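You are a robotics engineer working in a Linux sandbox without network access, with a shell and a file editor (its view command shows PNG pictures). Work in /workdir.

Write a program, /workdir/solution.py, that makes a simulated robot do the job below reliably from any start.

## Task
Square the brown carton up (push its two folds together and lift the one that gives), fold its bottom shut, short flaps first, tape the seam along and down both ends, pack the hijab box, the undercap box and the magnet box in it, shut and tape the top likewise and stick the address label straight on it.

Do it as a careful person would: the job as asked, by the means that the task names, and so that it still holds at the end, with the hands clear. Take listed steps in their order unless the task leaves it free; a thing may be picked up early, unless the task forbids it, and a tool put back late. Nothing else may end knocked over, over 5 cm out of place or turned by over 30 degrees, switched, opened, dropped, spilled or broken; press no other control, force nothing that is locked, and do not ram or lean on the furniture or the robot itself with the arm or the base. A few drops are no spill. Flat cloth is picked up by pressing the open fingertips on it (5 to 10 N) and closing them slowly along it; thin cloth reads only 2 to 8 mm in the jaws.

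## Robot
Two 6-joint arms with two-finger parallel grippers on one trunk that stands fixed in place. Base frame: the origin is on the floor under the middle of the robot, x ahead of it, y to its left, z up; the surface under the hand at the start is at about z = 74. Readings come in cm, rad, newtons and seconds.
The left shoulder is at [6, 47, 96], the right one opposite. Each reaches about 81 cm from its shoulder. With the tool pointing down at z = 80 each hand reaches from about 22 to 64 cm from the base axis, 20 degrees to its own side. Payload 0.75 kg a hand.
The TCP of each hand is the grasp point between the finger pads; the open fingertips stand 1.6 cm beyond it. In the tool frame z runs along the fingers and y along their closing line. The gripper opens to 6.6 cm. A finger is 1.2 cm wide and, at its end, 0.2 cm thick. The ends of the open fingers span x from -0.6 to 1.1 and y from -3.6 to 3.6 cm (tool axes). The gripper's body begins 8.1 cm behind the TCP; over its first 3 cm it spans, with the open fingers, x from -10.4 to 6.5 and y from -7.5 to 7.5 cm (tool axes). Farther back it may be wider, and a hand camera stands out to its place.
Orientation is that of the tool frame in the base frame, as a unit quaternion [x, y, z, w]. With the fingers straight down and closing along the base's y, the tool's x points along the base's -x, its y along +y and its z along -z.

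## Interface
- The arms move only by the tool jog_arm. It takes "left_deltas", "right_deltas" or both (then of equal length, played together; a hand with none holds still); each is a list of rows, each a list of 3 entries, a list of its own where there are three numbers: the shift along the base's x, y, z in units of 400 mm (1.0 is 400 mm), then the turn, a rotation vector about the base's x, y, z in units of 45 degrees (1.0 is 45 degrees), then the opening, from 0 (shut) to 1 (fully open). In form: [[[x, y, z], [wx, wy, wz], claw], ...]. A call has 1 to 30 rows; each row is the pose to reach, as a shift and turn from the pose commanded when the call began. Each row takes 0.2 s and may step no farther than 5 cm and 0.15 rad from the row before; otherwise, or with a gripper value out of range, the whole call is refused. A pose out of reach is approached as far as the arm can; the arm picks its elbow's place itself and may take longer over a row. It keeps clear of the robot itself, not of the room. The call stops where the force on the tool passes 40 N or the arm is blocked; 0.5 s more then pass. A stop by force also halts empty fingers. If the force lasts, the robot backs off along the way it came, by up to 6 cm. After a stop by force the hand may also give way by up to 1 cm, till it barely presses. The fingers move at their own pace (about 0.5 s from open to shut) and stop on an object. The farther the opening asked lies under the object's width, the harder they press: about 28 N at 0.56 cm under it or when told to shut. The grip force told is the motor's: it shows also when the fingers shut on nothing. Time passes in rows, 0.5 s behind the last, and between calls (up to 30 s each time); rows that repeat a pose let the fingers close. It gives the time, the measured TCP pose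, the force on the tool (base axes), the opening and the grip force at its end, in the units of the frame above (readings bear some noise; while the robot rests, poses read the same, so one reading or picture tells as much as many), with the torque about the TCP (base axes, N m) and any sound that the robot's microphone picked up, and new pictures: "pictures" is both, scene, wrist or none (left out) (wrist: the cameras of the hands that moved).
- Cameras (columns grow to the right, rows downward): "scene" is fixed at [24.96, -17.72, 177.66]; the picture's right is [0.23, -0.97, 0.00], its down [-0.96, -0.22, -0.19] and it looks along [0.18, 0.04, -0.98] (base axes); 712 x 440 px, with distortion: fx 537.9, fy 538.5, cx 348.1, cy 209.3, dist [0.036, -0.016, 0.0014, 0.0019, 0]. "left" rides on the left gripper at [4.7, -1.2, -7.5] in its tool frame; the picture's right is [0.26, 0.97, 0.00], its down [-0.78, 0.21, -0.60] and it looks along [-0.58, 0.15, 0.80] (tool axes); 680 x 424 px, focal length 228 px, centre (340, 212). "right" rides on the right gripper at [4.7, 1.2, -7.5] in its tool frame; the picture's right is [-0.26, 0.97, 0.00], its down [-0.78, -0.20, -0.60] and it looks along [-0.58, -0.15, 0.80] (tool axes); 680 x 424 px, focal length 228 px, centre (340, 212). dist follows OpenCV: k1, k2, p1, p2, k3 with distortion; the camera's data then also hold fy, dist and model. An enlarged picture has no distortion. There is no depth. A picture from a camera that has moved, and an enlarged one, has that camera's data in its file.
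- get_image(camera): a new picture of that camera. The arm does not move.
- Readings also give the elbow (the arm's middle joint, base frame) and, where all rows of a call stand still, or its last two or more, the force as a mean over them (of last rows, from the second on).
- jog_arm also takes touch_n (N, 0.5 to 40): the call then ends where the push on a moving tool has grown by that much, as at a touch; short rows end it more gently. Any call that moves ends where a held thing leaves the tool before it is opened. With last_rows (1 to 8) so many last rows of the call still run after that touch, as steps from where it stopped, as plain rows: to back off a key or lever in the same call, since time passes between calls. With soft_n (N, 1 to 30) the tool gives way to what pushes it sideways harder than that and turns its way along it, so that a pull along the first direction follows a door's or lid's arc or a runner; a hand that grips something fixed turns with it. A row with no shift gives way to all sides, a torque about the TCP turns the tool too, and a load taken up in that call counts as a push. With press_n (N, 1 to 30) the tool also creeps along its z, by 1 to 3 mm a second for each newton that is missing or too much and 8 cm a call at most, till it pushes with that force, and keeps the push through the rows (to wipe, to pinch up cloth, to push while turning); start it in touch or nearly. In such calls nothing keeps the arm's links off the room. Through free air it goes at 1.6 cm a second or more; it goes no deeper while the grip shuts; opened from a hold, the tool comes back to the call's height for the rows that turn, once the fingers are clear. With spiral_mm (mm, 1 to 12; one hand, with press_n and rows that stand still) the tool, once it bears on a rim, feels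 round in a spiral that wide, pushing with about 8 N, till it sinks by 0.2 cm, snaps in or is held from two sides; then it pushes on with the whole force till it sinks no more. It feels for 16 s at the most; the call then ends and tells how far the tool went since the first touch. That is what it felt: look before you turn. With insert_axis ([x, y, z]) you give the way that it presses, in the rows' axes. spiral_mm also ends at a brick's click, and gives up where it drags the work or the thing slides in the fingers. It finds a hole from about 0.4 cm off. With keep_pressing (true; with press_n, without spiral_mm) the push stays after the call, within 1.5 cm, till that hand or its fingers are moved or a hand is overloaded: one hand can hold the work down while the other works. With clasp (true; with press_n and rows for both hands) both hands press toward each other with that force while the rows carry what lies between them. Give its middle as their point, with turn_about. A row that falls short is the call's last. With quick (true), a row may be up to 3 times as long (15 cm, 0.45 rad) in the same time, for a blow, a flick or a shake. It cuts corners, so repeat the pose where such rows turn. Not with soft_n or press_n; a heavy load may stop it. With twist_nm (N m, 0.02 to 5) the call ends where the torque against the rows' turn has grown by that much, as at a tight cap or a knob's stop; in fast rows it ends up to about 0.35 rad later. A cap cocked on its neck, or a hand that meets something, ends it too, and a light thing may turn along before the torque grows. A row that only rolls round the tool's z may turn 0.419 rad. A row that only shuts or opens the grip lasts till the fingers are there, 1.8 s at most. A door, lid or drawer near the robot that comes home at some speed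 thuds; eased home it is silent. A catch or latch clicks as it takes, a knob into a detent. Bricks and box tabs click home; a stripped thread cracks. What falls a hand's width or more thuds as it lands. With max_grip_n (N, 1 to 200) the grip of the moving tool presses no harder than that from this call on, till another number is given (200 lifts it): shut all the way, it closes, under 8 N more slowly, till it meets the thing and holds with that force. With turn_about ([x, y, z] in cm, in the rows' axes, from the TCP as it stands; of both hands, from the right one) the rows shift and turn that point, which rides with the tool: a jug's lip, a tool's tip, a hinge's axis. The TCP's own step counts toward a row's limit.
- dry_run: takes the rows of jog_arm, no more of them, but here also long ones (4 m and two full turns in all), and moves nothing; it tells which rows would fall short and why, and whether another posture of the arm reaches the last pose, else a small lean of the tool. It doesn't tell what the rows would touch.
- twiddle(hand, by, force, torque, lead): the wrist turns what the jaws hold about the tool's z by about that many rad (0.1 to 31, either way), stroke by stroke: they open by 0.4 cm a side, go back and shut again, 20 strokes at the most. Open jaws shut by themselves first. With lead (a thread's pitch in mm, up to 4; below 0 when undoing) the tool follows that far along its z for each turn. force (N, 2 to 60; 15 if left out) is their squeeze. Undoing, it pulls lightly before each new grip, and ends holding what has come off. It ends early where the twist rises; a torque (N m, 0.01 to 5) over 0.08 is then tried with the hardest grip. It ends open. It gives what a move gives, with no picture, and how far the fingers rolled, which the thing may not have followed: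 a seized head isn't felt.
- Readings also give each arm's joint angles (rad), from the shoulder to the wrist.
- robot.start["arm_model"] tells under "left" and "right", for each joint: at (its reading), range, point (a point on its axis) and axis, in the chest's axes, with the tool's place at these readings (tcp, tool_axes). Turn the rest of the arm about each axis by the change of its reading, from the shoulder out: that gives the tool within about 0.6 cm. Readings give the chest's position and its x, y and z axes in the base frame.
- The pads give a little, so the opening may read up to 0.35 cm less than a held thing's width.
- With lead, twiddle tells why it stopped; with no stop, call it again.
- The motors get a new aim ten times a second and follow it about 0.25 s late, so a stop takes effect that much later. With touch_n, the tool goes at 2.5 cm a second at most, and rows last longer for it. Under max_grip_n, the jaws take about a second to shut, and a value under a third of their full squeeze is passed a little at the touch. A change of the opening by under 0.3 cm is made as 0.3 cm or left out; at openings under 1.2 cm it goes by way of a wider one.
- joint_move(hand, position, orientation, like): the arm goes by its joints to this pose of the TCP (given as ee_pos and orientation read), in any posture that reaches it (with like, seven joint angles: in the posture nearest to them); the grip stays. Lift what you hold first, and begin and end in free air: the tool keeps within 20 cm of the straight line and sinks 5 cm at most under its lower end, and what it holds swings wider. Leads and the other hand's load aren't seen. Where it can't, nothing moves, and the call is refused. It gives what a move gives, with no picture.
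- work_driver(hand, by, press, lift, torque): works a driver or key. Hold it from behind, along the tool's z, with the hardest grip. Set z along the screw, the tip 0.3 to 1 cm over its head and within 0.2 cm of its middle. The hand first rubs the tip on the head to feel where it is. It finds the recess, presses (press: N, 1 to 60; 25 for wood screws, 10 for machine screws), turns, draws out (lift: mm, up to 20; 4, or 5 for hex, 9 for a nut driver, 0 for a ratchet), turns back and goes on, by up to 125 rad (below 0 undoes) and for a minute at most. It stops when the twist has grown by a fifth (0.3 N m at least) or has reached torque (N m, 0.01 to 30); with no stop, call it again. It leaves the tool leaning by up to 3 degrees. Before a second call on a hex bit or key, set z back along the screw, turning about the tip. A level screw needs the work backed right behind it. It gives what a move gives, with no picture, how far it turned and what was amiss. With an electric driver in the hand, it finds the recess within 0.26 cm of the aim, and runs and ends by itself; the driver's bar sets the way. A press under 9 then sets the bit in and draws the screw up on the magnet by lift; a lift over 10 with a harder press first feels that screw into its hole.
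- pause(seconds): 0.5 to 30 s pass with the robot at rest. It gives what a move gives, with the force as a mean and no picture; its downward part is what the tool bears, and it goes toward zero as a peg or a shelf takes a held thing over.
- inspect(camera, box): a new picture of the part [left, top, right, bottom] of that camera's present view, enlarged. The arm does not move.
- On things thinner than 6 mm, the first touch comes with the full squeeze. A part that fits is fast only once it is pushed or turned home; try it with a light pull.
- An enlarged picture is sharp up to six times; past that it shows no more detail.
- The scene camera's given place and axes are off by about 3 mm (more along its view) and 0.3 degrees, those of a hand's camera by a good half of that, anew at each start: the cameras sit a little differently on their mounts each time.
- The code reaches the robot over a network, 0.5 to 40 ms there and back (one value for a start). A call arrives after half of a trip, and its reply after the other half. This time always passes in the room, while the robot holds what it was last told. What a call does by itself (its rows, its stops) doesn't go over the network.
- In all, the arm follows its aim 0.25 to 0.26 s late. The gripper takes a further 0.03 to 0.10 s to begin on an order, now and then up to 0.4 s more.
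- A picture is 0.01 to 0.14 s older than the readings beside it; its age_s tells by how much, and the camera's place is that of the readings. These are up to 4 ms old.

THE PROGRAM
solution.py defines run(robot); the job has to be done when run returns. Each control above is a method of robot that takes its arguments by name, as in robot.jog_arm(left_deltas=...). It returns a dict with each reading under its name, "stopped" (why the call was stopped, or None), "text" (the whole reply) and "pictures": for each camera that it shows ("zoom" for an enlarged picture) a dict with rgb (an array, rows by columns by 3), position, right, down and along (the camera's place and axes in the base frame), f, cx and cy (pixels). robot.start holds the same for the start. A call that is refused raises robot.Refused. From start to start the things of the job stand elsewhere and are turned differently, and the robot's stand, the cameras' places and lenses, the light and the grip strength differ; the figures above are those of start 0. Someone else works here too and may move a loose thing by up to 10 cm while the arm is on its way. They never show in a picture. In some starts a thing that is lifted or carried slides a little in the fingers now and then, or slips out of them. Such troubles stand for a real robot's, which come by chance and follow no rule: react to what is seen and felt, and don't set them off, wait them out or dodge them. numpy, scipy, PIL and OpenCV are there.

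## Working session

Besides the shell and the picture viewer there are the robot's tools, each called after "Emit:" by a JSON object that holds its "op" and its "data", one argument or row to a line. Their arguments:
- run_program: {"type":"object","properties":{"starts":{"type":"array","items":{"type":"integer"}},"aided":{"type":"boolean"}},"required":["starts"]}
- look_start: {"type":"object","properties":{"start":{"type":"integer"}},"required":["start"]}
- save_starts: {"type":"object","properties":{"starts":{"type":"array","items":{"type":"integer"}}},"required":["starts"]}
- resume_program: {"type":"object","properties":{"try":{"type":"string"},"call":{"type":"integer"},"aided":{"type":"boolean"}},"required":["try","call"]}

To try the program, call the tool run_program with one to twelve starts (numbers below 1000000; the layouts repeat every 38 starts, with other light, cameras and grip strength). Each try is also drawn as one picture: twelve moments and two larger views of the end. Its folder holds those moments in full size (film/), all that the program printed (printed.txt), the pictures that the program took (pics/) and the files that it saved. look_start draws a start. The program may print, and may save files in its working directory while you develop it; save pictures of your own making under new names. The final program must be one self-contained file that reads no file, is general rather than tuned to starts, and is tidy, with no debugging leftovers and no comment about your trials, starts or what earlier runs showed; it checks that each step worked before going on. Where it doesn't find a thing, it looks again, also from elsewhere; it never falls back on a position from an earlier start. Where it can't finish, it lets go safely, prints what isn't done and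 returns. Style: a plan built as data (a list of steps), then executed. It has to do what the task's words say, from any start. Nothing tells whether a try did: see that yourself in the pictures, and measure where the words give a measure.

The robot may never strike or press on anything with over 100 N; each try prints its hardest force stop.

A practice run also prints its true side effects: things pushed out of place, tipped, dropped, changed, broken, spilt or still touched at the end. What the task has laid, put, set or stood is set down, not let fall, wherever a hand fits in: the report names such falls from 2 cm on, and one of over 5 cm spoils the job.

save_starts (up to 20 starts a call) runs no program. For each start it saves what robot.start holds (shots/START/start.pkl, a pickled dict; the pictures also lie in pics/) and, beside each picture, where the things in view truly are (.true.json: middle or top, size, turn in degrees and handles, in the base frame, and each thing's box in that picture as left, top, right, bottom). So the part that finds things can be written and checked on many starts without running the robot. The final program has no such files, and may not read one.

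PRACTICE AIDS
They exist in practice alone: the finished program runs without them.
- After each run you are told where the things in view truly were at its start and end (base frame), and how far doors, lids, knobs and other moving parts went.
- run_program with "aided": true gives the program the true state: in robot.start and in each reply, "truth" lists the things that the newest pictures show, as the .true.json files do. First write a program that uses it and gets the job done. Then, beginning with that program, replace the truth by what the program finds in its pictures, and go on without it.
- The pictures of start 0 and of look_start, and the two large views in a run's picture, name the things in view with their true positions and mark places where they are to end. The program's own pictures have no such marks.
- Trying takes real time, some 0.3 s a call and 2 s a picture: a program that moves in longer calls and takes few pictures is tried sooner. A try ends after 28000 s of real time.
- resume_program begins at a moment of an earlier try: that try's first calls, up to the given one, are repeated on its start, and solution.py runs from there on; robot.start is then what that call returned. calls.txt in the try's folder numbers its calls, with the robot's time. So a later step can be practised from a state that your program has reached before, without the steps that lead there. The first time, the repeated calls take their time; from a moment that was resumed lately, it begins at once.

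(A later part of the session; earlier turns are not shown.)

```bash
cd /workdir && cat src/30_sight.py
```

```text
# --------------------------------------------------------------------------------------------
# Pictures
# --------------------------------------------------------------------------------------------

# A tint is (log red/green, log blue/green). Pictures are balanced to give wood and card this one.
WOOD_TINT = vec(0.20, -0.29)

# Hue is the bearing of the tint, depth its length, and light the log brightness over the wood's.
# Pale colours burn out to white in a bright picture.
Colour = namedtuple('Colour', 'hue spread depth light pale', defaults=(False,))
WOOD = Colour(-55, 20, (0.17, 0.75), (-1.0, 0.5))
BARE_TABLE = Colour(-55, 17, (0.17, 0.56), (-0.75, 0.45))
PINK = Colour(0, 27, (0.11, 0.70), (-1.2, 1.0), pale=True)
GREEN = Colour(-118, 35, (0.09, 0.70), (-1.0, 0.8))
BLUE = Colour(122, 35, (0.15, 1.00), (-1.0, 0.8))
RED = Colour(-3, 22, (0.33, 2.50), (-0.9, 0.8))
AMBER = Colour(-58, 16, (0.56, 3.00), (-1.6, 0.5))
GREY = Colour(0, 360, (-1.0, 0.19), (-3.0, 0.3))
WHITE = Colour(0, 360, (-1.0, 0.16), (0.27, 2.0))

EDGE_BINS = 16


def between(values, low, high, soft):
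    """1 well inside the range, 0 well outside it, and a ramp of that width at its ends."""
    return np.clip(np.minimum(values - low, high - values) / soft + 0.5, 0, 1)


class View:
    """A picture together with its camera, whose given place is corrected by a shift and a twist."""

    def __init__(self, picture, shift=ZERO, twist=ZERO, balance=None):
        self.eye = vec(*picture['position']) + shift
        self.axes = np.array([picture[axis] for axis in ('right', 'down', 'along')]) @ matrix(twist).T
        self.focal = vec(picture['f'], picture.get('fy') or picture['f'])
        self.centre = vec(picture['cx'], picture['cy'])
        self.lens = picture.get('dist')
        self.rgb = np.asarray(picture['rgb'])
        self.size = vec(*self.rgb.shape[1::-1])
        self.log = np.log(cv2.GaussianBlur(self.rgb.astype(np.float32), (0, 0), 0.8) + 4)
        tint = self.log[..., [0, 2]] - self.log[..., 1:2]
        light = self.log.mean(axis=2)
        self.balance = balance or self._wood(tint, light)
        tint = tint + (WOOD_TINT - self.balance[0]).astype(np.float32)
        self.hue = np.degrees(np.arctan2(tint[..., 1], tint[..., 0]))
        self.depth = np.hypot(tint[..., 0], tint[..., 1])
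        self.light = light - self.balance[1]

    @staticmethod
    def _wood(tint, light):
        wood = (np.abs(tint - WOOD_TINT).max(axis=2) < 0.17) & (light > 4.2)
        if wood.mean() < 0.03:
            return WOOD_TINT, 4.9
        return np.median(tint[wood], axis=0), float(np.median(light[wood]))

    def seen_from(self, origin, axes):
        """The same view in other axes, which have that origin on the table under the robot."""
        view = copy.copy(self)
        view.eye, view.axes = (self.eye - origin) @ axes + TABLE * Z, self.axes @ axes
        return view

    def project(self, points):
        seen = (np.asarray(points) - self.eye) @ self.axes.T
        depth = np.maximum(seen[..., 2], 1e-3)
        x, y = seen[..., 0] / depth, seen[..., 1] / depth
        if self.lens is not None:
            k1, k2, p1, p2, k3 = self.lens
            r2 = np.minimum(x * x + y * y, 1.5)
            gain = 1 + r2 * (k1 + r2 * (k2 + r2 * k3))
            x, y = (x * gain + 2 * p1 * x * y + p2 * (r2 + 2 * x * x),
                    y * gain + 2 * p2 * x * y + p1 * (r2 + 2 * y * y))
        return np.stack([x, y], axis=-1) * self.focal + self.centre

    def scale(self, point):
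        """Pixels to the cm at a point."""
        return self.focal[0] / max((point - self.eye) @ self.axes[2], 3.0)

    def inside(self, pixels):
        return ((pixels >= 0) & (pixels <= self.size - 1)).all(axis=-1)

    def sample(self, image, points, outside=0.0):
        pixels = self.project(points)
        values = ndimage.map_coordinates(image, [pixels[..., 1], pixels[..., 0]], order=1)
        return np.where(self.inside(pixels), values, outside)

    def likeness(self, colour):
        """How well each pixel has that colour, from 0 to 1."""
        like = (between(wrap(self.hue - colour.hue), -colour.spread, colour.spread, 10)
                * between(self.depth, *colour.depth, 0.05)
                * between(self.light, *colour.light, 0.12))
        if colour.pale:
            red, green, blue = np.moveaxis(np.exp(self.log) - 4, 2, 0)
            burnt = between(red, 247, 300, 6) * between(blue - green, -22, 30, 8)
            like = np.maximum(like, burnt)
        return like.astype(np.float32)

    def robot(self):
        """The dark grey pixels, which may be the robot hiding something."""
        return ((self.light < -0.4) & (self.depth < 0.2) | (self.light < -1.3)).astype(np.float32)

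    def share(self, colour, points):
        """The share of these points that show that colour, of those that can be seen.

        Also gives the share that can be seen.
        """
        seen = self.sample(self.robot(), points, outside=1.0) < 0.3
        like = self.sample(self.likeness(colour), points) > 0.5
        return (like & seen).sum() / max(seen.sum(), 1), seen.mean()


def grid(along, across, up, step=0.5):
    """Points that fill a level rectangle."""
    a, b = np.meshgrid(*(np.linspace(low, high, 1 + max(1, round((high - low) / step)))
                         for low, high in (along, across)), indexing='ij')
    return np.stack([a, b, np.full(a.shape, float(up))], axis=-1)


def plate(start, end, reach):
    """The four corners of a face that reaches out from the line between two points."""
    return np.array([start, end, np.add(end, reach), np.add(start, reach)], float)


def slab(along, across, up):
    return plate((along[0], across[0], up), (along[1], across[0], up), (across[1] - across[0]) * Y)


def sides(face, drop):
    return [plate(a, b, -drop * Z) for a, b in zip(face, np.roll(face, -1, axis=0))]


def cuboid(size, foot=0.0):
    length, width, height = size
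    top = slab((-length / 2, length / 2), (-width / 2, width / 2), foot + height)
    return [top] + sides(top, height)


def ring(centre, radius):
    return np.array([centre + radius * heading(angle) for angle in range(0, 360, 15)])


def hidden(points, eye, faces):
    """Which points lie behind one of the four-cornered faces."""
    rays = eye - points
    rays = rays / np.linalg.norm(rays, axis=-1, keepdims=True)
    behind = np.zeros(points.shape[:-1], bool)
    for face in faces:
        if len(face) == 4:
            a, b = face[1] - face[0], face[3] - face[0]
            a, b, across = np.linalg.inv(np.column_stack([a, b, unit(np.cross(a, b))]))
            way = (face[0] - points) @ across / (rays @ across + 1e-9)
            hit = points + way[..., None] * rays - face[0]
            behind |= (way > 0.5) & (np.abs(hit @ a - 0.5) < 0.5) & (np.abs(hit @ b - 0.5) < 0.5)
    return behind


def outline(faces, eye, count=320):
    """Points along the edges of the faces that the eye sees, and the edges' directions there."""
    edges = [(a, b) for face in faces for a, b in zip(face, np.roll(face, -1, axis=0))]
    edges = list({tuple(np.round(a + b, 1)): (a, b) for a, b in edges if norm(b - a) > 0}.values())
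    step = sum(norm(b - a) for a, b in edges) / count
    points, directions = [], []
    for a, b in edges:
        number = max(1, round(norm(b - a) / step))
        points += [a + (b - a) * (i + 0.5) / number for i in range(number)]
        directions += [unit(b - a)] * number
    points, directions = np.array(points), np.array(directions)
    seen = ~hidden(points, eye, faces)
    return points[seen], directions[seen]


class Edges:
    """The edges in a view, sorted by direction, for fitting shapes to them.

    With a colour, only the rim of what has that colour counts.
    """

    def __init__(self, view, colour=None):
        self.view = view
        image, level = (view.likeness(colour)[..., None], 0.05) if colour else (view.log, 0.012)
        gy, gx = (ndimage.gaussian_filter(image, (1, 1, 0), order=order)
                  for order in ((1, 0, 0), (0, 1, 0)))
        xx, xy, yy = (cv2.GaussianBlur((a * b).mean(axis=2), (0, 0), 1.0)
                      for a, b in ((gx, gx), (gx, gy), (gy, gy)))
        maps = []
        for index in range(EDGE_BINS):
            sin, cos = sin_cos(index * 180 / EDGE_BINS)
            along = np.maximum(cos * cos * xx + 2 * sin * cos * xy + sin * sin * yy, 0)
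            strength = np.maximum(np.sqrt(np.maximum(xx + yy - along, 0)) - 2 * np.sqrt(along), 0)
            maps.append(strength / (strength + level))
        self.maps = {0: np.array(maps)}

    def _widened(self, pixels):
        if pixels not in self.maps:
            kernel = np.ones((2 * pixels + 1,) * 2, np.uint8)
            self.maps[pixels] = np.array([
                cv2.GaussianBlur(cv2.dilate(image, kernel), (0, 0), pixels / 2)
                for image in self.maps[0]])
        return self.maps[pixels]

    def _strengths(self, points, directions, shifts, slack):
        way = self.view.project(points + 0.1 * directions) - self.view.project(points)
        bins = np.round(np.arctan2(way[:, 1], way[:, 0]) / np.pi * EDGE_BINS).astype(int)
        pixels = np.round(self.view.project(points + shifts[:, None])).astype(int)
        inside = self.view.inside(pixels)
        pixels[~inside] = 0
        return self._widened(slack)[bins % EDGE_BINS, pixels[..., 1], pixels[..., 0]] * inside

    def match(self, points, directions, shifts=ZERO[None], slack=0):
        """The mean edge strength along an outline, for each of its shifts."""
        return self._strengths(points, directions, shifts, slack).mean(axis=1)

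    def score(self, faces, place, slack=1):
        points, directions = outline(faces, place.local(self.view.eye))
        return float(self.match(place.world(points), directions @ place.axes.T, slack=slack)[0])

    def evidence(self, faces, place):
        """The length of the edges that a shape explains, less that of those it claims in vain."""
        points, directions = outline(faces, place.local(self.view.eye), 1200)
        points, scale = place.world(points), self.view.scale(place.at())
        found = self._strengths(points, directions @ place.axes.T, ZERO[None], round(0.15 * scale))[0]
        pixels = self.view.project(points)
        neighbours = spatial.cKDTree(pixels).query_ball_point(pixels, 0.5 * scale, return_length=True)
        return float(((found - 0.35) * self.view.inside(pixels) / neighbours).sum())

    def _search(self, faces, guess, reach, swing, step, keep):
        points, directions = outline(faces, guess.local(self.view.eye), 160 if keep > 1 else 400)
        turn_step = math.degrees(step / np.hypot(points[:, 0], points[:, 1]).max())
        offsets, turns = (np.arange(-round(span / each), round(span / each) + 1) * each
                          for span, each in ((reach, step), (swing, turn_step)))
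        shifts = np.array([(a, b, 0) for a in offsets for b in offsets])
        slack = int(0.55 * step * self.view.scale(guess.at()))
        places = [guess._replace(yaw=guess.yaw + angle) for angle in turns]
        scores = np.array([self.match(p.world(points), directions @ p.axes.T, shifts, slack)
                           for p in places]).reshape(len(turns), len(offsets), len(offsets))
        peaks = np.argwhere(scores == ndimage.maximum_filter(scores, 3))
        peaks = sorted(map(tuple, peaks), key=lambda peak: -scores[peak])[:keep]
        return [Place(guess.x + offsets[a], guess.y + offsets[b], places[t].yaw)
                for t, a, b in peaks], turn_step

    def fit(self, faces, guess, reach, swing):
        """The best place for a shape within reach of a guess, and how well it fits there."""
        first = max(0.4, reach / 22)
        places, first_turn = self._search(faces, guess, reach, swing, first, keep=6)
        found = []
        for place in places:
            step, turn_step = first, first_turn
            while step > 0.07:
                (place,), turn_step = self._search(faces, place, 1.2 * step,
                                                   1.2 * turn_step * (swing > 0), step / 2.5, 1)
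                step /= 2.5
            found.append((self.score(faces, place), place))
        score, place = max(found)
        return place, score
```

```bash
cd /workdir && cat src/35_things.py src/40_job.py
```

```text
# --------------------------------------------------------------------------------------------
# The things of the job
# --------------------------------------------------------------------------------------------

Box = namedtuple('Box', 'name size colour')
HIJAB = Box('hijab box', (13.5, 5.5, 3.8), PINK)
UNDERCAP = Box('undercap box', (10.0, 5.0, 3.4), GREEN)
MAGNET = Box('magnet box', (6.5, 4.5, 2.6), BLUE)
BOXES = (HIJAB, UNDERCAP, MAGNET)

LABEL_SIZE = (11.4, 7.6)
FEEDER_HEIGHT = 7.5

# The carton's place is the middle of the wall that it lies on, or else of its footprint.
LENGTH, WIDTH, HEIGHT, FLAP = 22.0, 15.0, 10.1, 7.6
END, SIDE = 11.3, 7.7
TUBE = HEIGHT / 2 + FLAP
BANDS = ((-TUBE, -HEIGHT / 2), (-HEIGHT / 2, HEIGHT / 2), (HEIGHT / 2, TUBE))

# The height of the long flaps' hinges as the carton stands on its open top flaps or on its bottom.
BOTTOM_UP, UPRIGHT = 17.65, 10.45

# How far each upper flap is folded in from upright, and how far the walls are out of square.
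Flaps = namedtuple('Flaps', 'near right far left shear', defaults=(0,))
OPEN, SHORT_FOLDED = Flaps(0, 0, 0, 0), Flaps(0, 85, 0, 85)
AJAR, SHUT = Flaps(50, 85, 50, 85), Flaps(90, 90, 90, 90)

# The tape gun lies on its side, its length along u. Heights are from its middle plane.
GUN_MIDDLE = 2.9
GUN_ROLL = vec(3.9, 0.7, 0)
GUN_ROLLER = vec(14.2, -5.0, 0)


def flat_carton():
    folds = (-LENGTH / 2, WIDTH - LENGTH / 2, LENGTH / 2 + WIDTH)
    return [slab(along, across, 0.9 + 0.2 * (along[0] > 0))
            for along in zip(folds, folds[1:]) for across in BANDS]


def lying_carton(angle):
    """The carton on a long wall, with its short walls raised by that angle."""
    sin, cos = sin_cos(angle)
    side = (WIDTH + 0.2) * vec(cos, 0, sin)
    left, right = vec(0.1 - END, 0, 0.2), vec(END - 0.1, 0, 0.2)
    folds = (left, right, right + side, left + side, left)
    return [plate(a + low * Y, b + low * Y, (high - low) * Y)
            for a, b in zip(folds, folds[1:]) for low, high in BANDS]


def standing_carton(rim, flaps):
    sin, cos = sin_cos(flaps.shear)
    hinges = slab((-END, END), (-SIDE, SIDE), rim) @ np.array([X, vec(sin, cos, 0), Z])
    faces = sides(hinges, HEIGHT)
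    if rim == BOTTOM_UP:
        faces += sides(hinges - HEIGHT * Z, FLAP)
    if flaps == SHUT:
        return faces + [hinges]
    for a, b, angle, drop in zip(hinges, np.roll(hinges, -1, axis=0), flaps, (0, 0.35, 0, 0.35)):
        (sin, cos), slot = sin_cos(angle), 0.5 * unit(b - a)
        if not drop or min(flaps.near, flaps.far) < 80:
            reach = FLAP * (sin * np.cross(Z, unit(b - a)) + cos * Z)
            faces.append(plate(a + slot - drop * Z, b - slot - drop * Z, reach))
    return faces


def lying_gun():
    """The outline of the gun's red parts, the handle and the hub."""
    handle = slab((-15.3, -2.3), (-2.9, -0.7), GUN_MIDDLE + 0.9)
    return [handle, ring(GUN_ROLL + (GUN_MIDDLE + 2.6) * Z, 3.6)]


def label_face(up):
    length, width = LABEL_SIZE
    return [slab((-length / 2, length / 2), (-width / 2, width / 2), up)]


def blobs(view, colour, up, area, region=((20, 78), (-72, 55))):
    """The places of the largest patches of a colour at a height, of about that area or less."""
    points = grid(*region, TABLE + up)
    mask = ndimage.binary_closing(view.sample(view.likeness(colour), points) > 0.5, iterations=2)
    labels, count = ndimage.label(ndimage.binary_opening(mask, iterations=2))
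    patches = [points[labels == index + 1][:, :2] for index in range(count)]
    patches = [p for p in patches if 0.25 * area < len(p) / 4 < 3.2 * area]
    return [Place(*p.mean(axis=0), bearing(np.linalg.eigh(np.cov(p.T))[1][:, 1]))
            for p in sorted(patches, key=len, reverse=True)[:4]]


def box_top(box, foot=0.0):
    length, width, height = box.size
    return grid((0.4 - length / 2, length / 2 - 0.4), (0.4 - width / 2, width / 2 - 0.4),
                foot + height, 0.3)


def fit_box(view, box, guess, reach, swing, foot=0.0):
    """The place of a box near a guess and how sure that is, or None if it is not there."""
    place, score = Edges(view, box.colour).fit(cuboid(box.size, foot), guess, reach, swing)
    like, seen = view.share(box.colour, place.world(box_top(box, foot)))
    return (place, score * like) if like > 0.7 and seen > 0.25 and score > 0.25 else None


def spot_box(view, box):
    length, width, height = box.size
    fits = [fit_box(view, box, guess, 3, 90)
            for guess in blobs(view, box.colour, height, length * width, ((22, 70), (-45, 48)))]
    fits = [fit for fit in fits if fit]
    return max(fits, key=lambda fit: fit[1])[0] if fits else None


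def fit_flat_carton(view, guess, reach, swing):
    place, score = Edges(view).fit(flat_carton(), guess, reach, swing)
    return place if score > 0.38 else None


def fit_lying_carton(view, guess, reach, angles):
    """The place of the lying carton and the angle of its short walls, or None."""
    edges, angle, place = Edges(view), angles[len(angles) // 2], guess
    for _ in range(3):
        place, _ = edges.fit(lying_carton(angle), place, reach, 3 * reach)
        options = [(place.shifted(share * WIDTH * (sin_cos(angle)[1] - sin_cos(other)[1])), other)
                   for other in angles for share in (0, 0.5, 1)]
        place, angle = max(options, key=lambda option: edges.evidence(lying_carton(option[1]), option[0]))
        reach = 1
    return (place, angle) if edges.evidence(lying_carton(angle), place) > 18 else None


def fit_standing_carton(view, rim, guess, expected, reach):
    """The place of the standing carton and the angles of its flaps, or None."""
    edges = Edges(view)

    def merit(flaps, place):
        surprise = sum(min(abs(a - b) / 10, 4) for a, b in zip(flaps[:4], expected))
        return edges.evidence(standing_carton(rim, flaps), place) - surprise

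    def fit(flaps, place, reach):
        place, _ = edges.fit(standing_carton(rim, flaps), place, reach, 3 * reach)
        return merit(flaps, place), place, flaps

    loose = rim == BOTTOM_UP and expected.left < 45
    _, place, flaps = max(fit(expected._replace(shear=shear), guess, reach)
                          for shear in ((-24, -16, -8, 0, 8, 16, 24) if loose else (0,)))
    for name in () if expected == SHUT else ('near', 'far', 'right', 'left'):
        options = [flaps] + [flaps._replace(**{name: angle}) for angle in range(-90, 91, 6)]
        flaps = max(options, key=lambda option: merit(option, place))
    evidence, place, flaps = fit(flaps, place, 1)
    return (place, flaps) if evidence > 26 else None


def fit_gun(view, guess, reach, swing):
    place, score = Edges(view, RED).fit(lying_gun(), guess, reach, swing)
    return place if score > 0.38 else None


def spot_label(view):
    """The label on its dark feeder. u points from the label's free end into the feeder."""
    fits = []
    for guess in blobs(view, WHITE, FEEDER_HEIGHT, np.prod(LABEL_SIZE), ((42, 80), (-5, 45))):
        place, score = Edges(view, WHITE).fit(label_face(FEEDER_HEIGHT), guess, 3, 90)
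        for end in place.both_ways():
            rim = np.vstack([grid((-2, 8), across, FEEDER_HEIGHT).reshape(-1, 3)
                             for across in ((-5.6, -4.6), (4.6, 5.6))])
            dark = (view.sample(view.likeness(GREY), end.world(rim)) > 0.5).mean()
            if score > 0.5 and dark > 0.6 and abs(end.yaw) < 90:
                fits.append((score * dark, end))
    return max(fits)[1] if fits else None
# --------------------------------------------------------------------------------------------
# Looking around
# --------------------------------------------------------------------------------------------

WORK_AREA = grid((30, 62), (-58, 32), TABLE + 3, 4).reshape(-1, 3)


def shadow(hand, pose, eye, points):
    """The share of the points that an arm at this pose hides from the eye."""
    _, _, joints = chain(hand, postures(hand, pose)[0])
    parts = [(a + (b - a) * share, 5.5) for a, b in ((joints[1], joints[2]), (joints[2], joints[3]))
             for share in (0.25, 0.5, 0.75, 1)]
    parts += [(pose.p - back * pose.R[:, 2], radius) for back, radius in ((2, 5), (10, 10))]
    rays = (points - eye) / np.linalg.norm(points - eye, axis=1, keepdims=True)
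    return np.any([np.linalg.norm(np.cross(rays, centre - eye), axis=1) < radius
                   for centre, radius in parts], axis=0).mean()


def rest_pose(hand, eye, points):
    """A high pose near the shoulder from which the arm hides the least of the points."""
    def pose(swing):
        way = heading(MIRROR[hand] * swing)
        return tip_at(SHOULDER[hand] + 25 * way + 9 * Z, lean(way, 0))

    return pose(min((25, 10, -10, -35, -60, -85, 55, 85), key=lambda swing:
                    shadow(hand, pose(swing), eye, points) + abs(swing - 25) / 5000))


def camera_pose(hand, eye, target, top):
    """The pose that puts a hand's camera at eye, looking at target, its fingers toward top."""
    side = MIRROR[hand]
    right, along = unit((-0.26 * side, 0.97, 0)), unit((-0.58, -0.15 * side, 0.8))
    sight = unit(target - eye)
    across = unit(np.cross(top, sight))
    R = (np.column_stack([across, np.cross(sight, across), sight])
         @ np.array([right, np.cross(along, right), along]))
    R = matrix(rotvec(R))
    return Pose(eye - R @ (4.7, 1.2 * side, -7.5), R)


def fingertip_offset(view, pose):
    """How far the tip of the shut fingers is seen from where the readings put it, or None."""
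    tip, (x, _, z) = pose.p + TIP * pose.R[:, 2], pose.R.T
    sight = unit(tip - view.eye)
    ahead = unit(z - (z @ sight) * sight)
    aside = np.cross(sight, ahead)
    patch = grid((-4.5, 3), (-3.5, 3.5), 0, 0.05)
    grey = np.maximum(view.robot(), view.likeness(GREY))
    grey = view.sample(grey, tip + patch[..., :1] * ahead + patch[..., 1:2] * aside) > 0.5
    labels, _ = ndimage.label(ndimage.binary_opening(grey, np.ones((5, 5))))
    finger = patch[np.isin(labels, labels[0][labels[0] > 0])]
    if not len(finger) or finger[:, 0].max() > 2.5:
        return None
    end = finger[:, 0].max()
    last = finger[finger[:, 0] > end - 1.0]
    if np.ptp(last[:, 1]) > 2.6:
        return None
    return (end + 0.3 - 0.6 * abs(x @ ahead)) * ahead + last[:, 1].mean() * aside


class Job:
    """The robot, and what it knows about the things on the table."""

    def __init__(self, robot):
        self.robot, self.room = robot, Room()
        self.body = Body(robot, self.room)
        self.left, self.right = self.body.arms
        self.camera_error = (ZERO, ZERO)
        self.scene = View(robot.start['pictures']['scene'])
        self.carton = self.gun = self.label = self.rim = self.flaps = None
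        self.squaring = self.standing = self.held = None
        self.boxes = {}

    def look(self):
        self.scene = View(self.robot.get_image(camera='scene')['pictures']['scene'], *self.camera_error)
        return self.scene

    def zoom(self, point, radius):
        """An enlarged scene picture round a point."""
        size = self.scene.size
        half = np.minimum(radius * self.scene.scale(point) * size / size[1], size / 2)
        middle = np.clip(self.scene.project(point), half, size - half)
        box = np.r_[middle - half, middle + half].round().astype(int).tolist()
        picture = self.robot.inspect(camera='scene', box=box)['pictures']['zoom']
        return View(picture, *self.camera_error, self.scene.balance)

    def wrist_view(self, arm):
        picture = self.robot.get_image(camera=arm.hand)['pictures'][arm.hand]
        twist, eye = arm.pose.R @ arm.reported.R.T, vec(*picture['position'])
        return View(picture, arm.pose.p + twist @ (eye - arm.reported.p) - eye, rotvec(twist))

    def stand_clear(self, points=WORK_AREA, arms=None):
        """Takes the arms out of the scene camera's sight of the points."""
        rests = {arm: rest_pose(arm.hand, self.scene.eye, points) for arm in arms or self.body.arms}
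        rests = {arm: pose for arm, pose in rests.items() if norm(pose.p - arm.goal.p) > 0.5}
        if rests:
            self.body.travel([rests])

    def views(self, point, radius, wide=False):
        """Ever new views of a part of the table: from the scene camera, then from a hand."""
        self.stand_clear(point + grid((-radius, radius), (-radius, radius), 0, 3).reshape(-1, 3))
        if wide:
            yield self.look()
        else:
            yield self.zoom(point, 1.2 * radius)
        arm = self.left if point[1] > -3 else self.right
        for swing in (0, 50, -50):
            way = heading(bearing(point - SHOULDER[arm.hand]) + swing)
            poses = [camera_pose(arm.hand, point - back * way + 27 * Z, point + 6 * way, Z)
                     for back in (6, 12, 18, 24)]
            poses = [pose._replace(grip=1) for pose in poses
                     if best_posture(arm.hand, [pose])[1] > 0
                     and self.room.clearance(outer_points(pose._replace(grip=1))) > 3]
            if poses and not len(arm.extent):
                self.body.reach(arm, poses[0])
                self.body.go(arm, Pose())
                yield self.wrist_view(arm)

    def find(self, name, finder, point, radius, wide=False):
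        for view in self.views(point, radius, wide):
            found = finder(view)
            if found:
                return found
        raise Trouble(f'the {name} is not to be seen')


class Calibration:
    """A Kalman filter for the offsets of the arms' joints and the error of the scene camera."""

    JOINTS = {'left': slice(0, 6), 'right': slice(6, 12)}
    SHIFT, TWIST = slice(12, 15), slice(15, 18)

    def __init__(self):
        self.state = np.zeros(18)
        joints = np.radians([2, 1.5, 2, 4.5, 3, 2])
        self.spread = np.diag(np.r_[joints, joints, [0.35] * 3, [0.005] * 3] ** 2)
        # With the fingers straight down, the readings place the tool well.
        for hand, out in itertools.product(self.JOINTS, (25, 50)):
            q = postures(hand, Pose(SHOULDER[hand] + vec(out, 0, -18), lean(X, 0)))[0]
            rows = np.zeros((3, 18))
            rows[:, self.JOINTS[hand]] = jacobian(hand, q)[:3]
            self.update(rows / 0.35, np.zeros(3))

    def rows(self, hand, q, eye):
        """How the fingertip's place in the picture depends on the state, in units of its noise."""
        pose = chain(hand, q)[0]
        sight = pose.p + TIP * pose.R[:, 2] - eye
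        rows = np.zeros((3, 18))
        rows[:, self.JOINTS[hand]] = jacobian(hand, q, TIP * Z)[:3]
        rows[:, self.SHIFT], rows[:, self.TWIST] = -np.eye(3), np.cross(sight, np.eye(3)).T
        return (np.eye(3) - np.outer(unit(sight), unit(sight))) @ rows / 0.15

    def surprise(self, rows):
        return rows @ self.spread @ rows.T + np.eye(len(rows))

    def update(self, rows, error):
        """Takes in a measurement, unless it is too far from what was expected."""
        weight = np.linalg.inv(self.surprise(rows))
        if error @ weight @ error > 25:
            return False
        gain = self.spread @ rows.T @ weight
        self.state, self.spread = self.state + gain @ error, self.spread - gain @ rows @ self.spread
        return True


def showing_poses(job, arm):
    """Poses that show the shut fingers to the scene camera against plain wood."""
    scene, wood, options = job.scene, job.scene.likeness(WOOD), []
    around = grid((-3, 3), (-3, 3), 0, 0.4).reshape(-1, 3)
    for x, y, up, swing, tilt in itertools.product((34, 41, 48), range(-35, 26, 6), (13, 24),
                                                   (-55, -25, 0, 25, 55), (45, 68)):
        tip = vec(x, y, TABLE + up)
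        pose = tip_at(tip, lean(heading(bearing(tip - SHOULDER[arm.hand]) + swing), tilt), 0)
        q = postures(arm.hand, pose)[0]
        if (slack(arm.hand, pose) > 5 and abs(unit(tip - scene.eye) @ pose.R[:, 2]) < 0.5
                and q[WRIST_BEND] > 0.3 and best_posture(arm.hand, [pose])[1] > 0.1
                and outer_points(pose)[:, 0].max() < 56
                and scene.sample(wood, tip + around).min() > 0.5):
            options.append((pose, q))
    return options


def calibrate(job):
    """Shows the fingertips to the scene camera to learn how far the readings are off."""
    calibration = Calibration()
    for arm in job.body.arms:
        job.stand_clear()
        options, sightings = showing_poses(job, arm), 0
        for _ in range(min(9, len(options))):
            gains = [np.linalg.det(calibration.surprise(calibration.rows(arm.hand, q, job.scene.eye)))
                     for _, q in options]
            pose, _ = options.pop(int(np.argmax(gains)))
            job.body.reach(arm, pose)
            job.body.go(arm, Pose())
            view = job.zoom(pose.p, 8)
            offset = fingertip_offset(view, arm.pose)
            if offset is not None:
                sightings += calibration.update(calibration.rows(arm.hand, arm.joints, view.eye),
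                                                offset / 0.15)
            for each in job.body.arms:
                each.offsets = calibration.state[calibration.JOINTS[each.hand]]
            job.camera_error = calibration.state[calibration.SHIFT], calibration.state[calibration.TWIST]
            if sightings == 5:
                break
        if sightings < 2:
            raise Trouble(f'the scene camera does not show the {arm.hand} fingertips')


def find_flat_carton(job):
    job.carton = job.find('flat carton', lambda view: fit_flat_carton(view, Place(42, -14, -90), 16, 42),
                          vec(43, -20, TABLE), 22, wide=True)
    job.room.blocks['carton'] = Block(job.carton.shifted(WIDTH / 2), LENGTH + WIDTH, 2 * TUBE, 1.3)


def note_box(job, box, place):
    job.boxes[box] = place
    job.room.blocks[box.name] = Block(place, *box.size)


def find_box(job, box):
    if box in job.boxes:
        point, radius = job.boxes[box].at(), 16
    else:
        point, radius = vec(45, 15, TABLE), 22
    note_box(job, box, job.find(box.name, lambda view: spot_box(view, box), point, radius, wide=True))


def find_boxes(job):
    for box in job.boxes:
        find_box(job, box)


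def find_gun(job):
    guess = job.gun or Place(50, -50, 5)
    job.gun = job.find('tape gun', lambda view: fit_gun(view, guess, 16, 32), guess.at(), 18, wide=True)
    note_gun(job)


def note_gun(job):
    job.room.blocks['gun'] = Block(job.gun.shifted(6.5, -0.5), 19, 12.5, 5.8)
    job.room.blocks['gun handle'] = Block(job.gun.shifted(-8.8, -1.8), 13.5, 3.2, 4.2)


def find_label(job):
    point = job.label.at() if job.label else vec(60, 18, TABLE)
    job.label = job.find('address label', spot_label, point + FEEDER_HEIGHT * Z, 16, wide=True)
    job.room.blocks['feeder'] = Block(job.label.shifted(2.6), 12, 12, FEEDER_HEIGHT)
    job.room.blocks['label'] = Block(job.label, *LABEL_SIZE, FEEDER_HEIGHT)


def chart_table(job):
    """Finds the table's near edge, and what else stands on it."""
    job.stand_clear()
    view, room = job.look(), job.room
    cells = room.cells()
    wood = view.sample(view.likeness(WOOD), cells) > 0.5
    lanes = wood[:, (cells[0, :, 1] > -50) & (cells[0, :, 1] < 25)]
    step = ndimage.correlate1d(lanes.mean(axis=1), [-1, -1, -1, 1, 1, 1])[:50]
    room.edge = float(cells[np.argmax(step), 0, 0])
    known = np.any([hidden(block.place.local(cells), block.place.local(view.eye),
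                           cuboid((block.length + 2.5, block.width + 2.5, block.height + 0.5)))
                    for block in room.blocks.values()], axis=0)
    seen = (view.sample(view.robot(), cells, outside=1.0) < 0.3) & (cells[..., 0] > room.edge + 1)
    bare = view.sample(view.likeness(BARE_TABLE), cells) > 0.5
    clutter = ndimage.binary_closing(~bare, iterations=2) & seen & ~known
    clutter = ndimage.binary_opening(ndimage.binary_fill_holes(clutter), np.ones((3, 3)))
    clutter &= (cells[..., 1] > job.gun.y - 4) | (cells[..., 0] > job.gun.x + 20)
    free = ndimage.binary_closing(bare | known, iterations=1) & (cells[..., 0] > room.edge) & ~clutter
    sheets = ndimage.binary_closing(view.sample(view.likeness(WHITE), cells) > 0.5, iterations=3)
    room.chart(clutter, ndimage.binary_opening(sheets & clutter, iterations=6), free)


def survey(job):
    job.stand_clear()
    job.look()
    calibrate(job)
    find_flat_carton(job)
    find_gun(job)
    find_label(job)
    for box in BOXES:
        find_box(job, box)
    chart_table(job)
    job.squaring = squaring_place(job)
```

```bash
cd /workdir && cat src/50_carton.py
```

```text
# --------------------------------------------------------------------------------------------
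# Making up the carton
# --------------------------------------------------------------------------------------------

SQUARE_ANGLES = range(60, 121, 3)
MOVABLE = ['carton'] + [box.name for box in BOXES]
FOLD_GRIP = 0.6
OUTER_FINGER, INNER_FINGER = (vec(0, side * FOLD_GRIP * OPENING / 2, TIP) for side in (-1, 1))


def each_side(job, pose):
    """A waypoint for both hands: pose is given 1 for the left hand and -1 for the right."""
    return {job.left: pose(1), job.right: pose(-1)}


def lifted(waypoint, height):
    return {arm: moved(pose, height * Z) for arm, pose in waypoint.items()}


def note_carton(job, place, height):
    job.carton = place
    half = SIDE - FLAP * sin_cos(min(job.flaps.near, job.flaps.far, 0))[0] if job.rim else TUBE
    job.room.blocks['carton'] = Block(place, 2 * END, 2 * half, height)


def find_lying_carton(job):
    place, angle = job.find('squared carton', lambda view: fit_lying_carton(
        view, job.carton, 8, SQUARE_ANGLES), job.carton.at(up=8), 19)
    note_carton(job, place.shifted(WIDTH / 2 * sin_cos(angle)[1]), WIDTH + 0.5)
    return angle


def find_carton(job, expected=None, reach=8):
    """Finds the standing carton and how its flaps stand."""
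    flaps = expected or job.flaps
    place, job.flaps = job.find('carton', lambda view: fit_standing_carton(
        view, job.rim, job.carton, flaps, reach), job.carton.at(up=job.rim - 3), 18)
    note_carton(job, place, job.rim + FLAP * max(sin_cos(angle)[1] for angle in job.flaps[:4]))


def confirm_carton(job):
    """Makes sure that nobody has moved the squared carton while the hands were on their way."""
    faces = standing_carton(job.rim, job.flaps) if job.rim else lying_carton(90)
    edges = Edges(job.look())
    seen, score = edges.fit(faces, job.carton, 10, 20)
    here = edges.fit(faces, job.carton, 0.8, 2)[1]
    log('   confirm', rnd(job.carton.local(seen.at())), round(seen.yaw - job.carton.yaw), round(score, 2), round(here, 2))
    if not seen.near(job.carton, 1.5, 4) and score > 1.2 * here:
        raise Trouble('the carton is no longer where it was')


def squaring_poses(job, place):
    """The left fingers as a stop at one fold, and the outer right finger behind the other."""
    lifter = lean(-place.u, 20, 90)
    behind = place.at(LENGTH / 2 + WIDTH + 1.2, -1)
    return {job.left: tip_at(place.at(-LENGTH / 2 - 1, -1), lean(place.u, 36, -90), 0),
            job.right: Pose(behind - lifter @ OUTER_FINGER, lifter, FOLD_GRIP)}


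# Where both hands hold the carton's ends: how high and how far across, how far they are rolled
# about its length, and how far each is tilted about the line through its fingertips.
# The fingertips bear the carton's weight only at tilts up to about 15 degrees.
Hold = namedtuple('Hold', 'up across roll tilts')
LYING_HOLD, STOOD_UP_HOLD = Hold(10.2, -2, 0, (10, 10)), Hold(TUBE + 2, 2.5, 90, (8, -8))
FLIP_HOLD, FLIPPED_HOLD = Hold(11, 0, 188, (-11, -11)), Hold(6.85, 0, 8, (11, 11))
SHIFTING_HOLD = Hold(14.5, 0, 0, (10, 10))


def clasp(job, place, hold, gap=0.0, squeeze=0.0):
    """Both hands with their fingertips on the carton's ends."""
    def pose(side):
        way = side * place.u
        R = turn(-place.u, hold.roll) @ lean(way, 90 - hold.tilts[side < 0])
        return tip_at(place.at(0, hold.across, hold.up) - (END + 0.05 + gap) * way, R, 0.6, squeeze * way)

    return each_side(job, pose)


def cradle(job, place, gap=0.0, squeeze=0.0):
    """Both hands with their open fingers astride two opposite corners of the upright carton."""
    def pose(side):
        way, corner = side * unit(place.u - place.n), place.at(-side * END, side * SIDE, 7)
        return tip_at(corner + (1.9 - gap) * way, lean(way, 50), 0.7, squeeze * way)

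    return each_side(job, pose)


def flat_points(place):
    along = (-LENGTH / 2, LENGTH / 2 + WIDTH)
    return place.world(grid(along, (-TUBE, TUBE), 1, 1.5).reshape(-1, 3))


def hands_points(waypoints):
    return np.vstack([outer_points(pose) for waypoint in waypoints for pose in waypoint.values()])


def squaring_points(job, place):
    """The low points that the carton and the hands take up while it is squared and picked up."""
    hands = [squaring_poses(job, place)] + [clasp(job, place, LYING_HOLD, gap) for gap in (0, 2)]
    leaning = np.vstack([grid((-LENGTH / 2 - up,) * 2, (-TUBE, TUBE), up, 1.5)[0] for up in range(9)])
    return np.vstack([flat_points(place), hands_points(hands), place.world(leaning)])


def squaring_place(job):
    places = [Place(max(40.0, job.room.edge + 9), y, -90) for y in range(-17, -5)]
    return max(places, key=lambda place: (
        min(2.0, job.room.clearance(squaring_points(job, place), MOVABLE)),
        -abs(place.y - min(job.carton.y, -13))))


def standing_places(job):
    """Places where both arms can work on the standing carton, the best first."""
    spots = [(max(x, job.room.edge + 7), y) for x, y in ((38, -4), (37, -6), (36, -8))]
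    return sorted((Place(x, y, -42 - 0.3 * x) for x, y in spots), key=lambda place:
                  -min(1.5, job.room.clearance(standing_points(job, place), MOVABLE)))


def flipping_place(job):
    return Place(max(42.0, job.room.edge + 8), -10, -73)


def standing_points(job, place):
    """The low points that the standing carton takes up, and the hands that turn it over."""
    flipping = flipping_place(job)
    hands = [clasp(job, flipping, hold, gap) for hold in (FLIP_HOLD, FLIPPED_HOLD) for gap in (0, 2)]
    floor = grid((-END - 1.5, END + 1.5), (-SIDE - 1.5, SIDE + 1.5), 1, 1.5).reshape(-1, 3)
    return np.vstack([place.world(floor), flipping.world(floor), hands_points(hands + [cradle(job, place, 2)])])


def sliding_poses(job, place, up=1.1, push=0):
    """Both hands with their fingertips on the flat carton, near its two ends."""
    return {job.left: tip_at(place.at(-6, 0, up), lean(place.u, 36, -90), 0, -push * Z),
            job.right: tip_at(place.at(17, 0, up), lean(-place.u, 15), 0, -push * Z)}


def next_slide(job, start, goal):
    """The hands' poses for a slide, and its end. The right hand alone brings it within reach."""
    def both_reach(place):
        pose = sliding_poses(job, place)[job.left]
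        return slack('left', pose) > 6 and job.room.clearance(outer_points(pose), MOVABLE) > 1

    def right_only(place, up=1.1, push=0):
        return {job.right: sliding_poses(job, place.shifted(WIDTH / 2 - 17), up, push)[job.right]}

    if both_reach(start):
        return partial(sliding_poses, job), goal
    ways = [start.toward(goal, share)._replace(yaw=start.yaw) for share in np.linspace(0, 1, 9)]
    first = next((index for index, place in enumerate(ways) if both_reach(place)), 8)
    return right_only, ways[min(first + 1, 8)]


def slide_flat_carton(job):
    """Slides the flat carton under the fingertips to where both hands can work on it."""
    body, goal = job.body, job.squaring
    for _ in range(6):
        find_flat_carton(job)
        start = job.carton
        if start.near(goal, 1.5, 5):
            return
        hands, end = next_slide(job, start, goal)
        body.travel([hands(start, 5), hands(end)])
        body.settle(*hands(start))
        seen = fit_flat_carton(job.look(), start, 2, 5)
        if seen and seen.near(start, 1, 3):
            body.move([hands(start), hands(start, push=6)], speed=1)
            body.move([hands(start.toward(end, share), push=6) for share in np.linspace(0.2, 1, 5)],
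                      speed=1, spin=0.05)
            body.move([hands(end), hands(end, 8)], speed=2)
    raise Trouble('the flat carton does not slide into place')


def on_arc(hinge, u, angle, radius=WIDTH):
    sin, cos = sin_cos(angle)
    return hinge + radius * (cos * u + sin * Z)


def raise_fold(job, finger_height):
    """Pushes the two folds together and lifts the right one until the carton is square.

    Gives the hinge that the fold turns about, or None if the carton stayed flat.
    """
    body, left, right, u = job.body, job.left, job.right, job.carton.u
    down = squaring_poses(job, job.carton)
    body.travel([lifted(down, 7), down])
    body.move([lifted(down, 1.5)])
    body.settle(left, right)
    seen = fit_flat_carton(job.look(), job.carton, 2, 5)
    if not seen or not seen.near(job.carton, 0.7, 2.5):
        body.move([lifted(down, 8)])
        return None
    right.point = OUTER_FINGER
    body.move([lifted(down, -0.6)], speed=0.6)
    body.move([{left: Pose(left.pose.p - 0.3 * Z), right: Pose(right.pose.p + finger_height * Z)}],
              speed=0.7)
    for _ in range(3):
        body.shift(right, -0.65 * u)
        body.level(right)
    body.shift(right, -1.8 * u, speed=0.7)
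    hinge = right.place() - WIDTH * u - 0.52 * Z

    def arc(angle, inward, ahead=0.5):
        return right.at(on_arc(hinge, u, angle, WIDTH - inward) - ahead * u, down[right].R)

    body.go(right, arc(14, 1.8, 0), arc(14, 0, 4), speed=0.6)
    body.go(right, arc(25, 2.8), arc(40, 2.2), arc(55, 1.6), speed=1.2)
    seen = fit_lying_carton(job.zoom(job.carton.at(4, 0, 6), 22), job.carton, 2, range(2, 80, 4))
    if seen and seen[1] > 30:
        body.go(right, arc(65, 1.4), arc(75, 1.3), arc(86, 1.3), speed=1.2)
        return hinge
    body.go(right, arc(40, 1), arc(20, 0), arc(10, -1), arc(10, -3), speed=1.2)
    body.move([lifted(down, 8)], speed=2)
    right.empty()
    return None


def bend_past_square(job, hinge):
    """Rolls the right hand out of the fold onto the top wall, and leans the carton over with it."""
    body, left, right, place = job.body, job.left, job.right, job.carton
    fold, stop, u = right.place(), left.goal.p, place.u
    angle = math.degrees(math.acos((fold - hinge) @ u / WIDTH))
    body.go(right, right.at(fold, turn(place.n, 6) @ lean(place.n, 0), push=-4 * u - 6 * Z), spin=0.06)
    right.point = INNER_FINGER
    hinge = fold - FOLD_GRIP * OPENING * u + 0.3 * Z - on_arc(ZERO, u, angle)

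    def on_top(angle, down, ahead=0.0):
        return right.at(on_arc(hinge, u, angle), turn(place.n, -10) @ lean(place.n, 18),
                        push=-ahead * u - down * Z)

    body.go(right, on_top(angle, 12, 4), spin=0.06)
    body.go(left, Pose(stop - 2 * u + Z), Pose(stop - 14 * u + 14 * Z))
    body.go(right, on_top(92, 12, 4), on_top(102, 11, 2.5), on_top(112, 9.5, 1), on_top(123, 8),
            on_top(135, 7), speed=1.2)
    body.wait(30)
    body.go(right, on_top(122, 5), on_top(110, 3), on_top(98, 2), on_top(92, 0), speed=1.2)
    body.shift(right, 6 * Z, speed=2)
    right.empty()


def square_up(job):
    for finger_height in (0.88, 0.8, 0.96, 0.88, 0.72, 1.04):
        slide_flat_carton(job)
        hinge = raise_fold(job, finger_height)
        if hinge is not None:
            break
    else:
        raise Trouble('the flat carton does not open')
    bend_past_square(job, hinge)
    note_carton(job, job.carton, WIDTH + 0.5)
    if abs(find_lying_carton(job) - 90) > 13:
        raise Trouble('the carton does not stay square')


def move_carton(job, stages, force):
    """Squeezes the carton between both hands and takes it through the stages.

    Each stage gives the hands' poses for a gap to the carton or a squeeze on it.
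    """
    body, first, last = job.body, stages[0], stages[-1]
    approach, way = [lifted(first(4), 16), first(2)], first(0, 1)[job.left].push
    body.travel(approach + [stage() for stage in stages])
    confirm_carton(job)
    body.move(approach[1:])
    body.settle(job.left, job.right)
    body.move([first()], speed=1)
    squeeze = force
    for _ in range(4):
        body.move([first(0, squeeze)], speed=1)
        missing = force - (job.right.force() - job.left.force()) @ way / 2
        squeeze = float(np.clip(squeeze + 1.1 * missing, 0, force + 6))
        if abs(missing) < 1:
            break
    else:
        body.move(approach[::-1], speed=2)
        raise Trouble('the hands do not get hold of the carton')
    body.move([stage(0, squeeze) for stage in stages[:-1]], speed=2)
    body.move([last(0, squeeze), last(), last(2)], speed=1)
    body.move([last(4), lifted(last(6), 16)], speed=3)


def carry_carton(job, stages, force):
    """Carries the carton by its ends through places, each with its hold."""
    move_carton(job, [partial(clasp, job, *stage) for stage in stages], force)


def raised(hold, height):
    return hold._replace(up=hold.up + height)


def stand_bottom_up(job):
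    """Lifts the squared carton by its ends and stands it on its open top flaps."""
    job.rim = None
    find_lying_carton(job)
    start, goal = job.carton, job.standing
    over, high = goal._replace(yaw=start.yaw), raised(STOOD_UP_HOLD, 5.5)
    stages = [(start, LYING_HOLD), (start, LYING_HOLD._replace(up=high.up))]
    stages += [(over, Hold(high.up, 2.5 * roll / 45 - 2.5, roll, (10 - roll / 9,) * 2))
               for roll in range(0, 91, 10)]
    stages += [(over.toward(goal, share), high._replace(tilts=(8 * share, -8 * share)))
               for share in np.linspace(0.1, 1, 10)]
    carry_carton(job, stages + [(goal, raised(STOOD_UP_HOLD, up)) for up in (2, -0.2)], 5)
    job.rim, job.flaps = BOTTOM_UP, OPEN
    note_carton(job, goal, 2 * TUBE)
    find_carton(job)


def shift_carton(job, goal, distance=2.0, angle=3.5):
    """Brings the standing carton to a place, unless it is near enough."""
    for _ in range(4):
        find_carton(job)
        if job.carton.near(goal, distance, angle):
            return
        way = [job.carton.toward(goal, share) for share in np.linspace(0, 1, 7)]
        if job.rim == UPRIGHT:
            move_carton(job, [partial(cradle, job, place) for place in way], 4)
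        else:
            stages = [(place, raised(SHIFTING_HOLD, 1.5)) for place in way]
            carry_carton(job, [(way[0], SHIFTING_HOLD), *stages, (goal, SHIFTING_HOLD)], 5)
        note_carton(job, goal, job.room.blocks['carton'].height)
    raise Trouble('the carton does not come to its place')


def turn_over(job):
    """Lifts the carton by its ends and turns it from its top flaps onto its taped bottom."""
    job.rim, job.flaps, goal = BOTTOM_UP, SHUT, flipping_place(job)
    shift_carton(job, goal)
    start = job.carton
    stages = [(start.toward(goal, share), Hold(18.5, 0, 188 - 180 * share, (-11 * sin_cos(180 * share)[1],) * 2))
              for share in np.linspace(0, 1, 19)]
    carry_carton(job, [(start, FLIP_HOLD)] + stages + [(goal, raised(FLIPPED_HOLD, up)) for up in (2, -0.4)], 7)
    job.rim, job.flaps = UPRIGHT, OPEN
    note_carton(job, goal, UPRIGHT + FLAP)
    find_carton(job)


def fold_short_flaps(job, angle=152):
    """Folds both short flaps in and pinches each against its wall, so that they stay down."""
    shift_carton(job, job.standing, 3, 6)
    body, place, hinge = job.body, job.carton, job.rim - 0.35

    def at(inward, up, push_in=0, push_down=0, grip=1.0):
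        def pose(side):
            way = side * place.u
            return tip_at(place.at(0, 3, hinge + up) + (inward - END + 0.2) * way, lean(place.n, 20),
                          grip, push_in * way - push_down * Z)
        return each_side(job, pose)

    body.travel([at(-7, 10), at(1.4, -2.8)])
    confirm_carton(job)
    body.move([at(-7, 6)])
    body.settle(job.left, job.right)
    body.move([at(-4.5, 5.7), at(-3.4, 5.5, 2), at(-1, 4.5, 2, 2), at(1, 2.7, 1, 3),
               at(1.6, 0.5, 0, 3), at(1.4, -2.8, 0, 3)], speed=1.5)
    spans = {arm: min(OPENING, 0.55 + (TABLE + hinge + 0.4 - arm.place()[2])
                      * math.tan(math.radians(180 - angle))) for arm in body.arms}
    body.move([{arm: at(span / 2 - 0.2, -2.8, 0, 2, 1 + (span / OPENING - 1) * share)[arm]
                for arm, span in spans.items()} for share in (0.3, 0.6, 1)], hold=4, may_stop=True)
    body.wait(10)
    body.move([at(1.2, -2.8)], hold=2, may_stop=True)
    body.move([at(1.2, 2), at(-5, 11)], speed=2)
    find_carton(job, SHORT_FOLDED)
    if min(job.flaps.left, job.flaps.right) < 60:
        raise Trouble('the short flaps do not stay down')


def on_long_flaps(job, angle, sense, gap=0.0):
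    """The shut fingers of both hands at the long flaps, and the ways in which they push.

    sense is 1 to fold the flaps in and -1 to spread them.
    """
    place, (sin, cos) = job.carton, sin_cos(angle)

    def pose(side):
        inward = -side * place.n
        along, way = sin * inward + cos * Z, sense * (cos * inward - sin * Z)
        swing, tilt, offset = (-30, 55 - 9 * max(sin, 0), 1.5) if side > 0 else (115, 35, 0)
        tip = place.at(offset, 0, job.rim) - SIDE * inward + 5.6 * along - (gap + 0.15 + 0.45 * cos) * way
        return tip_at(tip, lean(heading(place.yaw + swing), tilt, -90 * side), 0, way)

    return each_side(job, pose)


def pushing(waypoint, forces):
    return {arm: pose._replace(push=forces.get(arm, 0) * pose.push) for arm, pose in waypoint.items()}


def bend_long_flaps(job, first, last, rest):
    """Turns both long flaps at once, pushing as hard as it takes to keep up with them.

    The hands leave them at the angle rest. Tells whether the flaps gave way.
    """
    body, sense = job.body, np.sign(last - first)

    def beside(angle, gap=0.0):
        return pushing(on_long_flaps(job, angle, sense, gap), {})

    body.travel([lifted(beside(first, 3.5), 6), beside(first, 3.5), beside(first), beside(last)])
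    confirm_carton(job)
    body.move([beside(first, 3.5)])
    body.settle(job.left, job.right)
    body.move([beside(first, 0.3)], speed=1.5)
    forces = dict.fromkeys(body.arms, 4.5)
    for angle in np.linspace(first + 12 * sense, last, math.ceil(abs(last - first) / 14)):
        waypoint = on_long_flaps(job, angle, sense)
        for _ in range(3):
            free = body.move([pushing(waypoint, forces)], speed=1.5, may_stop=True)
            lags = {arm: (pose.p - arm.pose.p) @ pose.push for arm, pose in waypoint.items()}
            for arm, pose in waypoint.items():
                more = np.clip(0.7 * lags[arm] / arm.give(pose.push), -2.5, 2.5)
                forces[arm] = float(np.clip(forces[arm] + more, 0, 10))
            if max(lags.values()) < 0.7 or not free:
                break
        if sum(lags.values()) > 3 or not free:
            body.move([beside(first, 3.5), lifted(beside(first, 3.5), 6)], speed=1.5)
            return False
    body.wait(10)
    body.move([beside(angle) for angle in np.linspace(last, rest, 7)] + [lifted(beside(rest, 1), 6)],
              speed=1.5)
    return True


def fold_long_flaps(job):
    shift_carton(job, job.standing, 3, 5)
    folded = bend_long_flaps(job, min(job.flaps.near, job.flaps.far, 0), 90, 20)
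    find_carton(job, AJAR if folded else None)
    if not folded or min(job.flaps.near, job.flaps.far) < 30:
        raise Trouble('the long flaps do not fold down')


def spread_long_flaps(job):
    """Bends the long flaps outward, so that the hand that packs fits between them."""
    shift_carton(job, job.standing)
    bend_long_flaps(job, 0, -76, -10)
    find_carton(job, Flaps(-SPREAD, 0, -SPREAD, 0))
    if max(job.flaps.near, job.flaps.far) > -20:
        raise Trouble('the long flaps do not stay spread')
```

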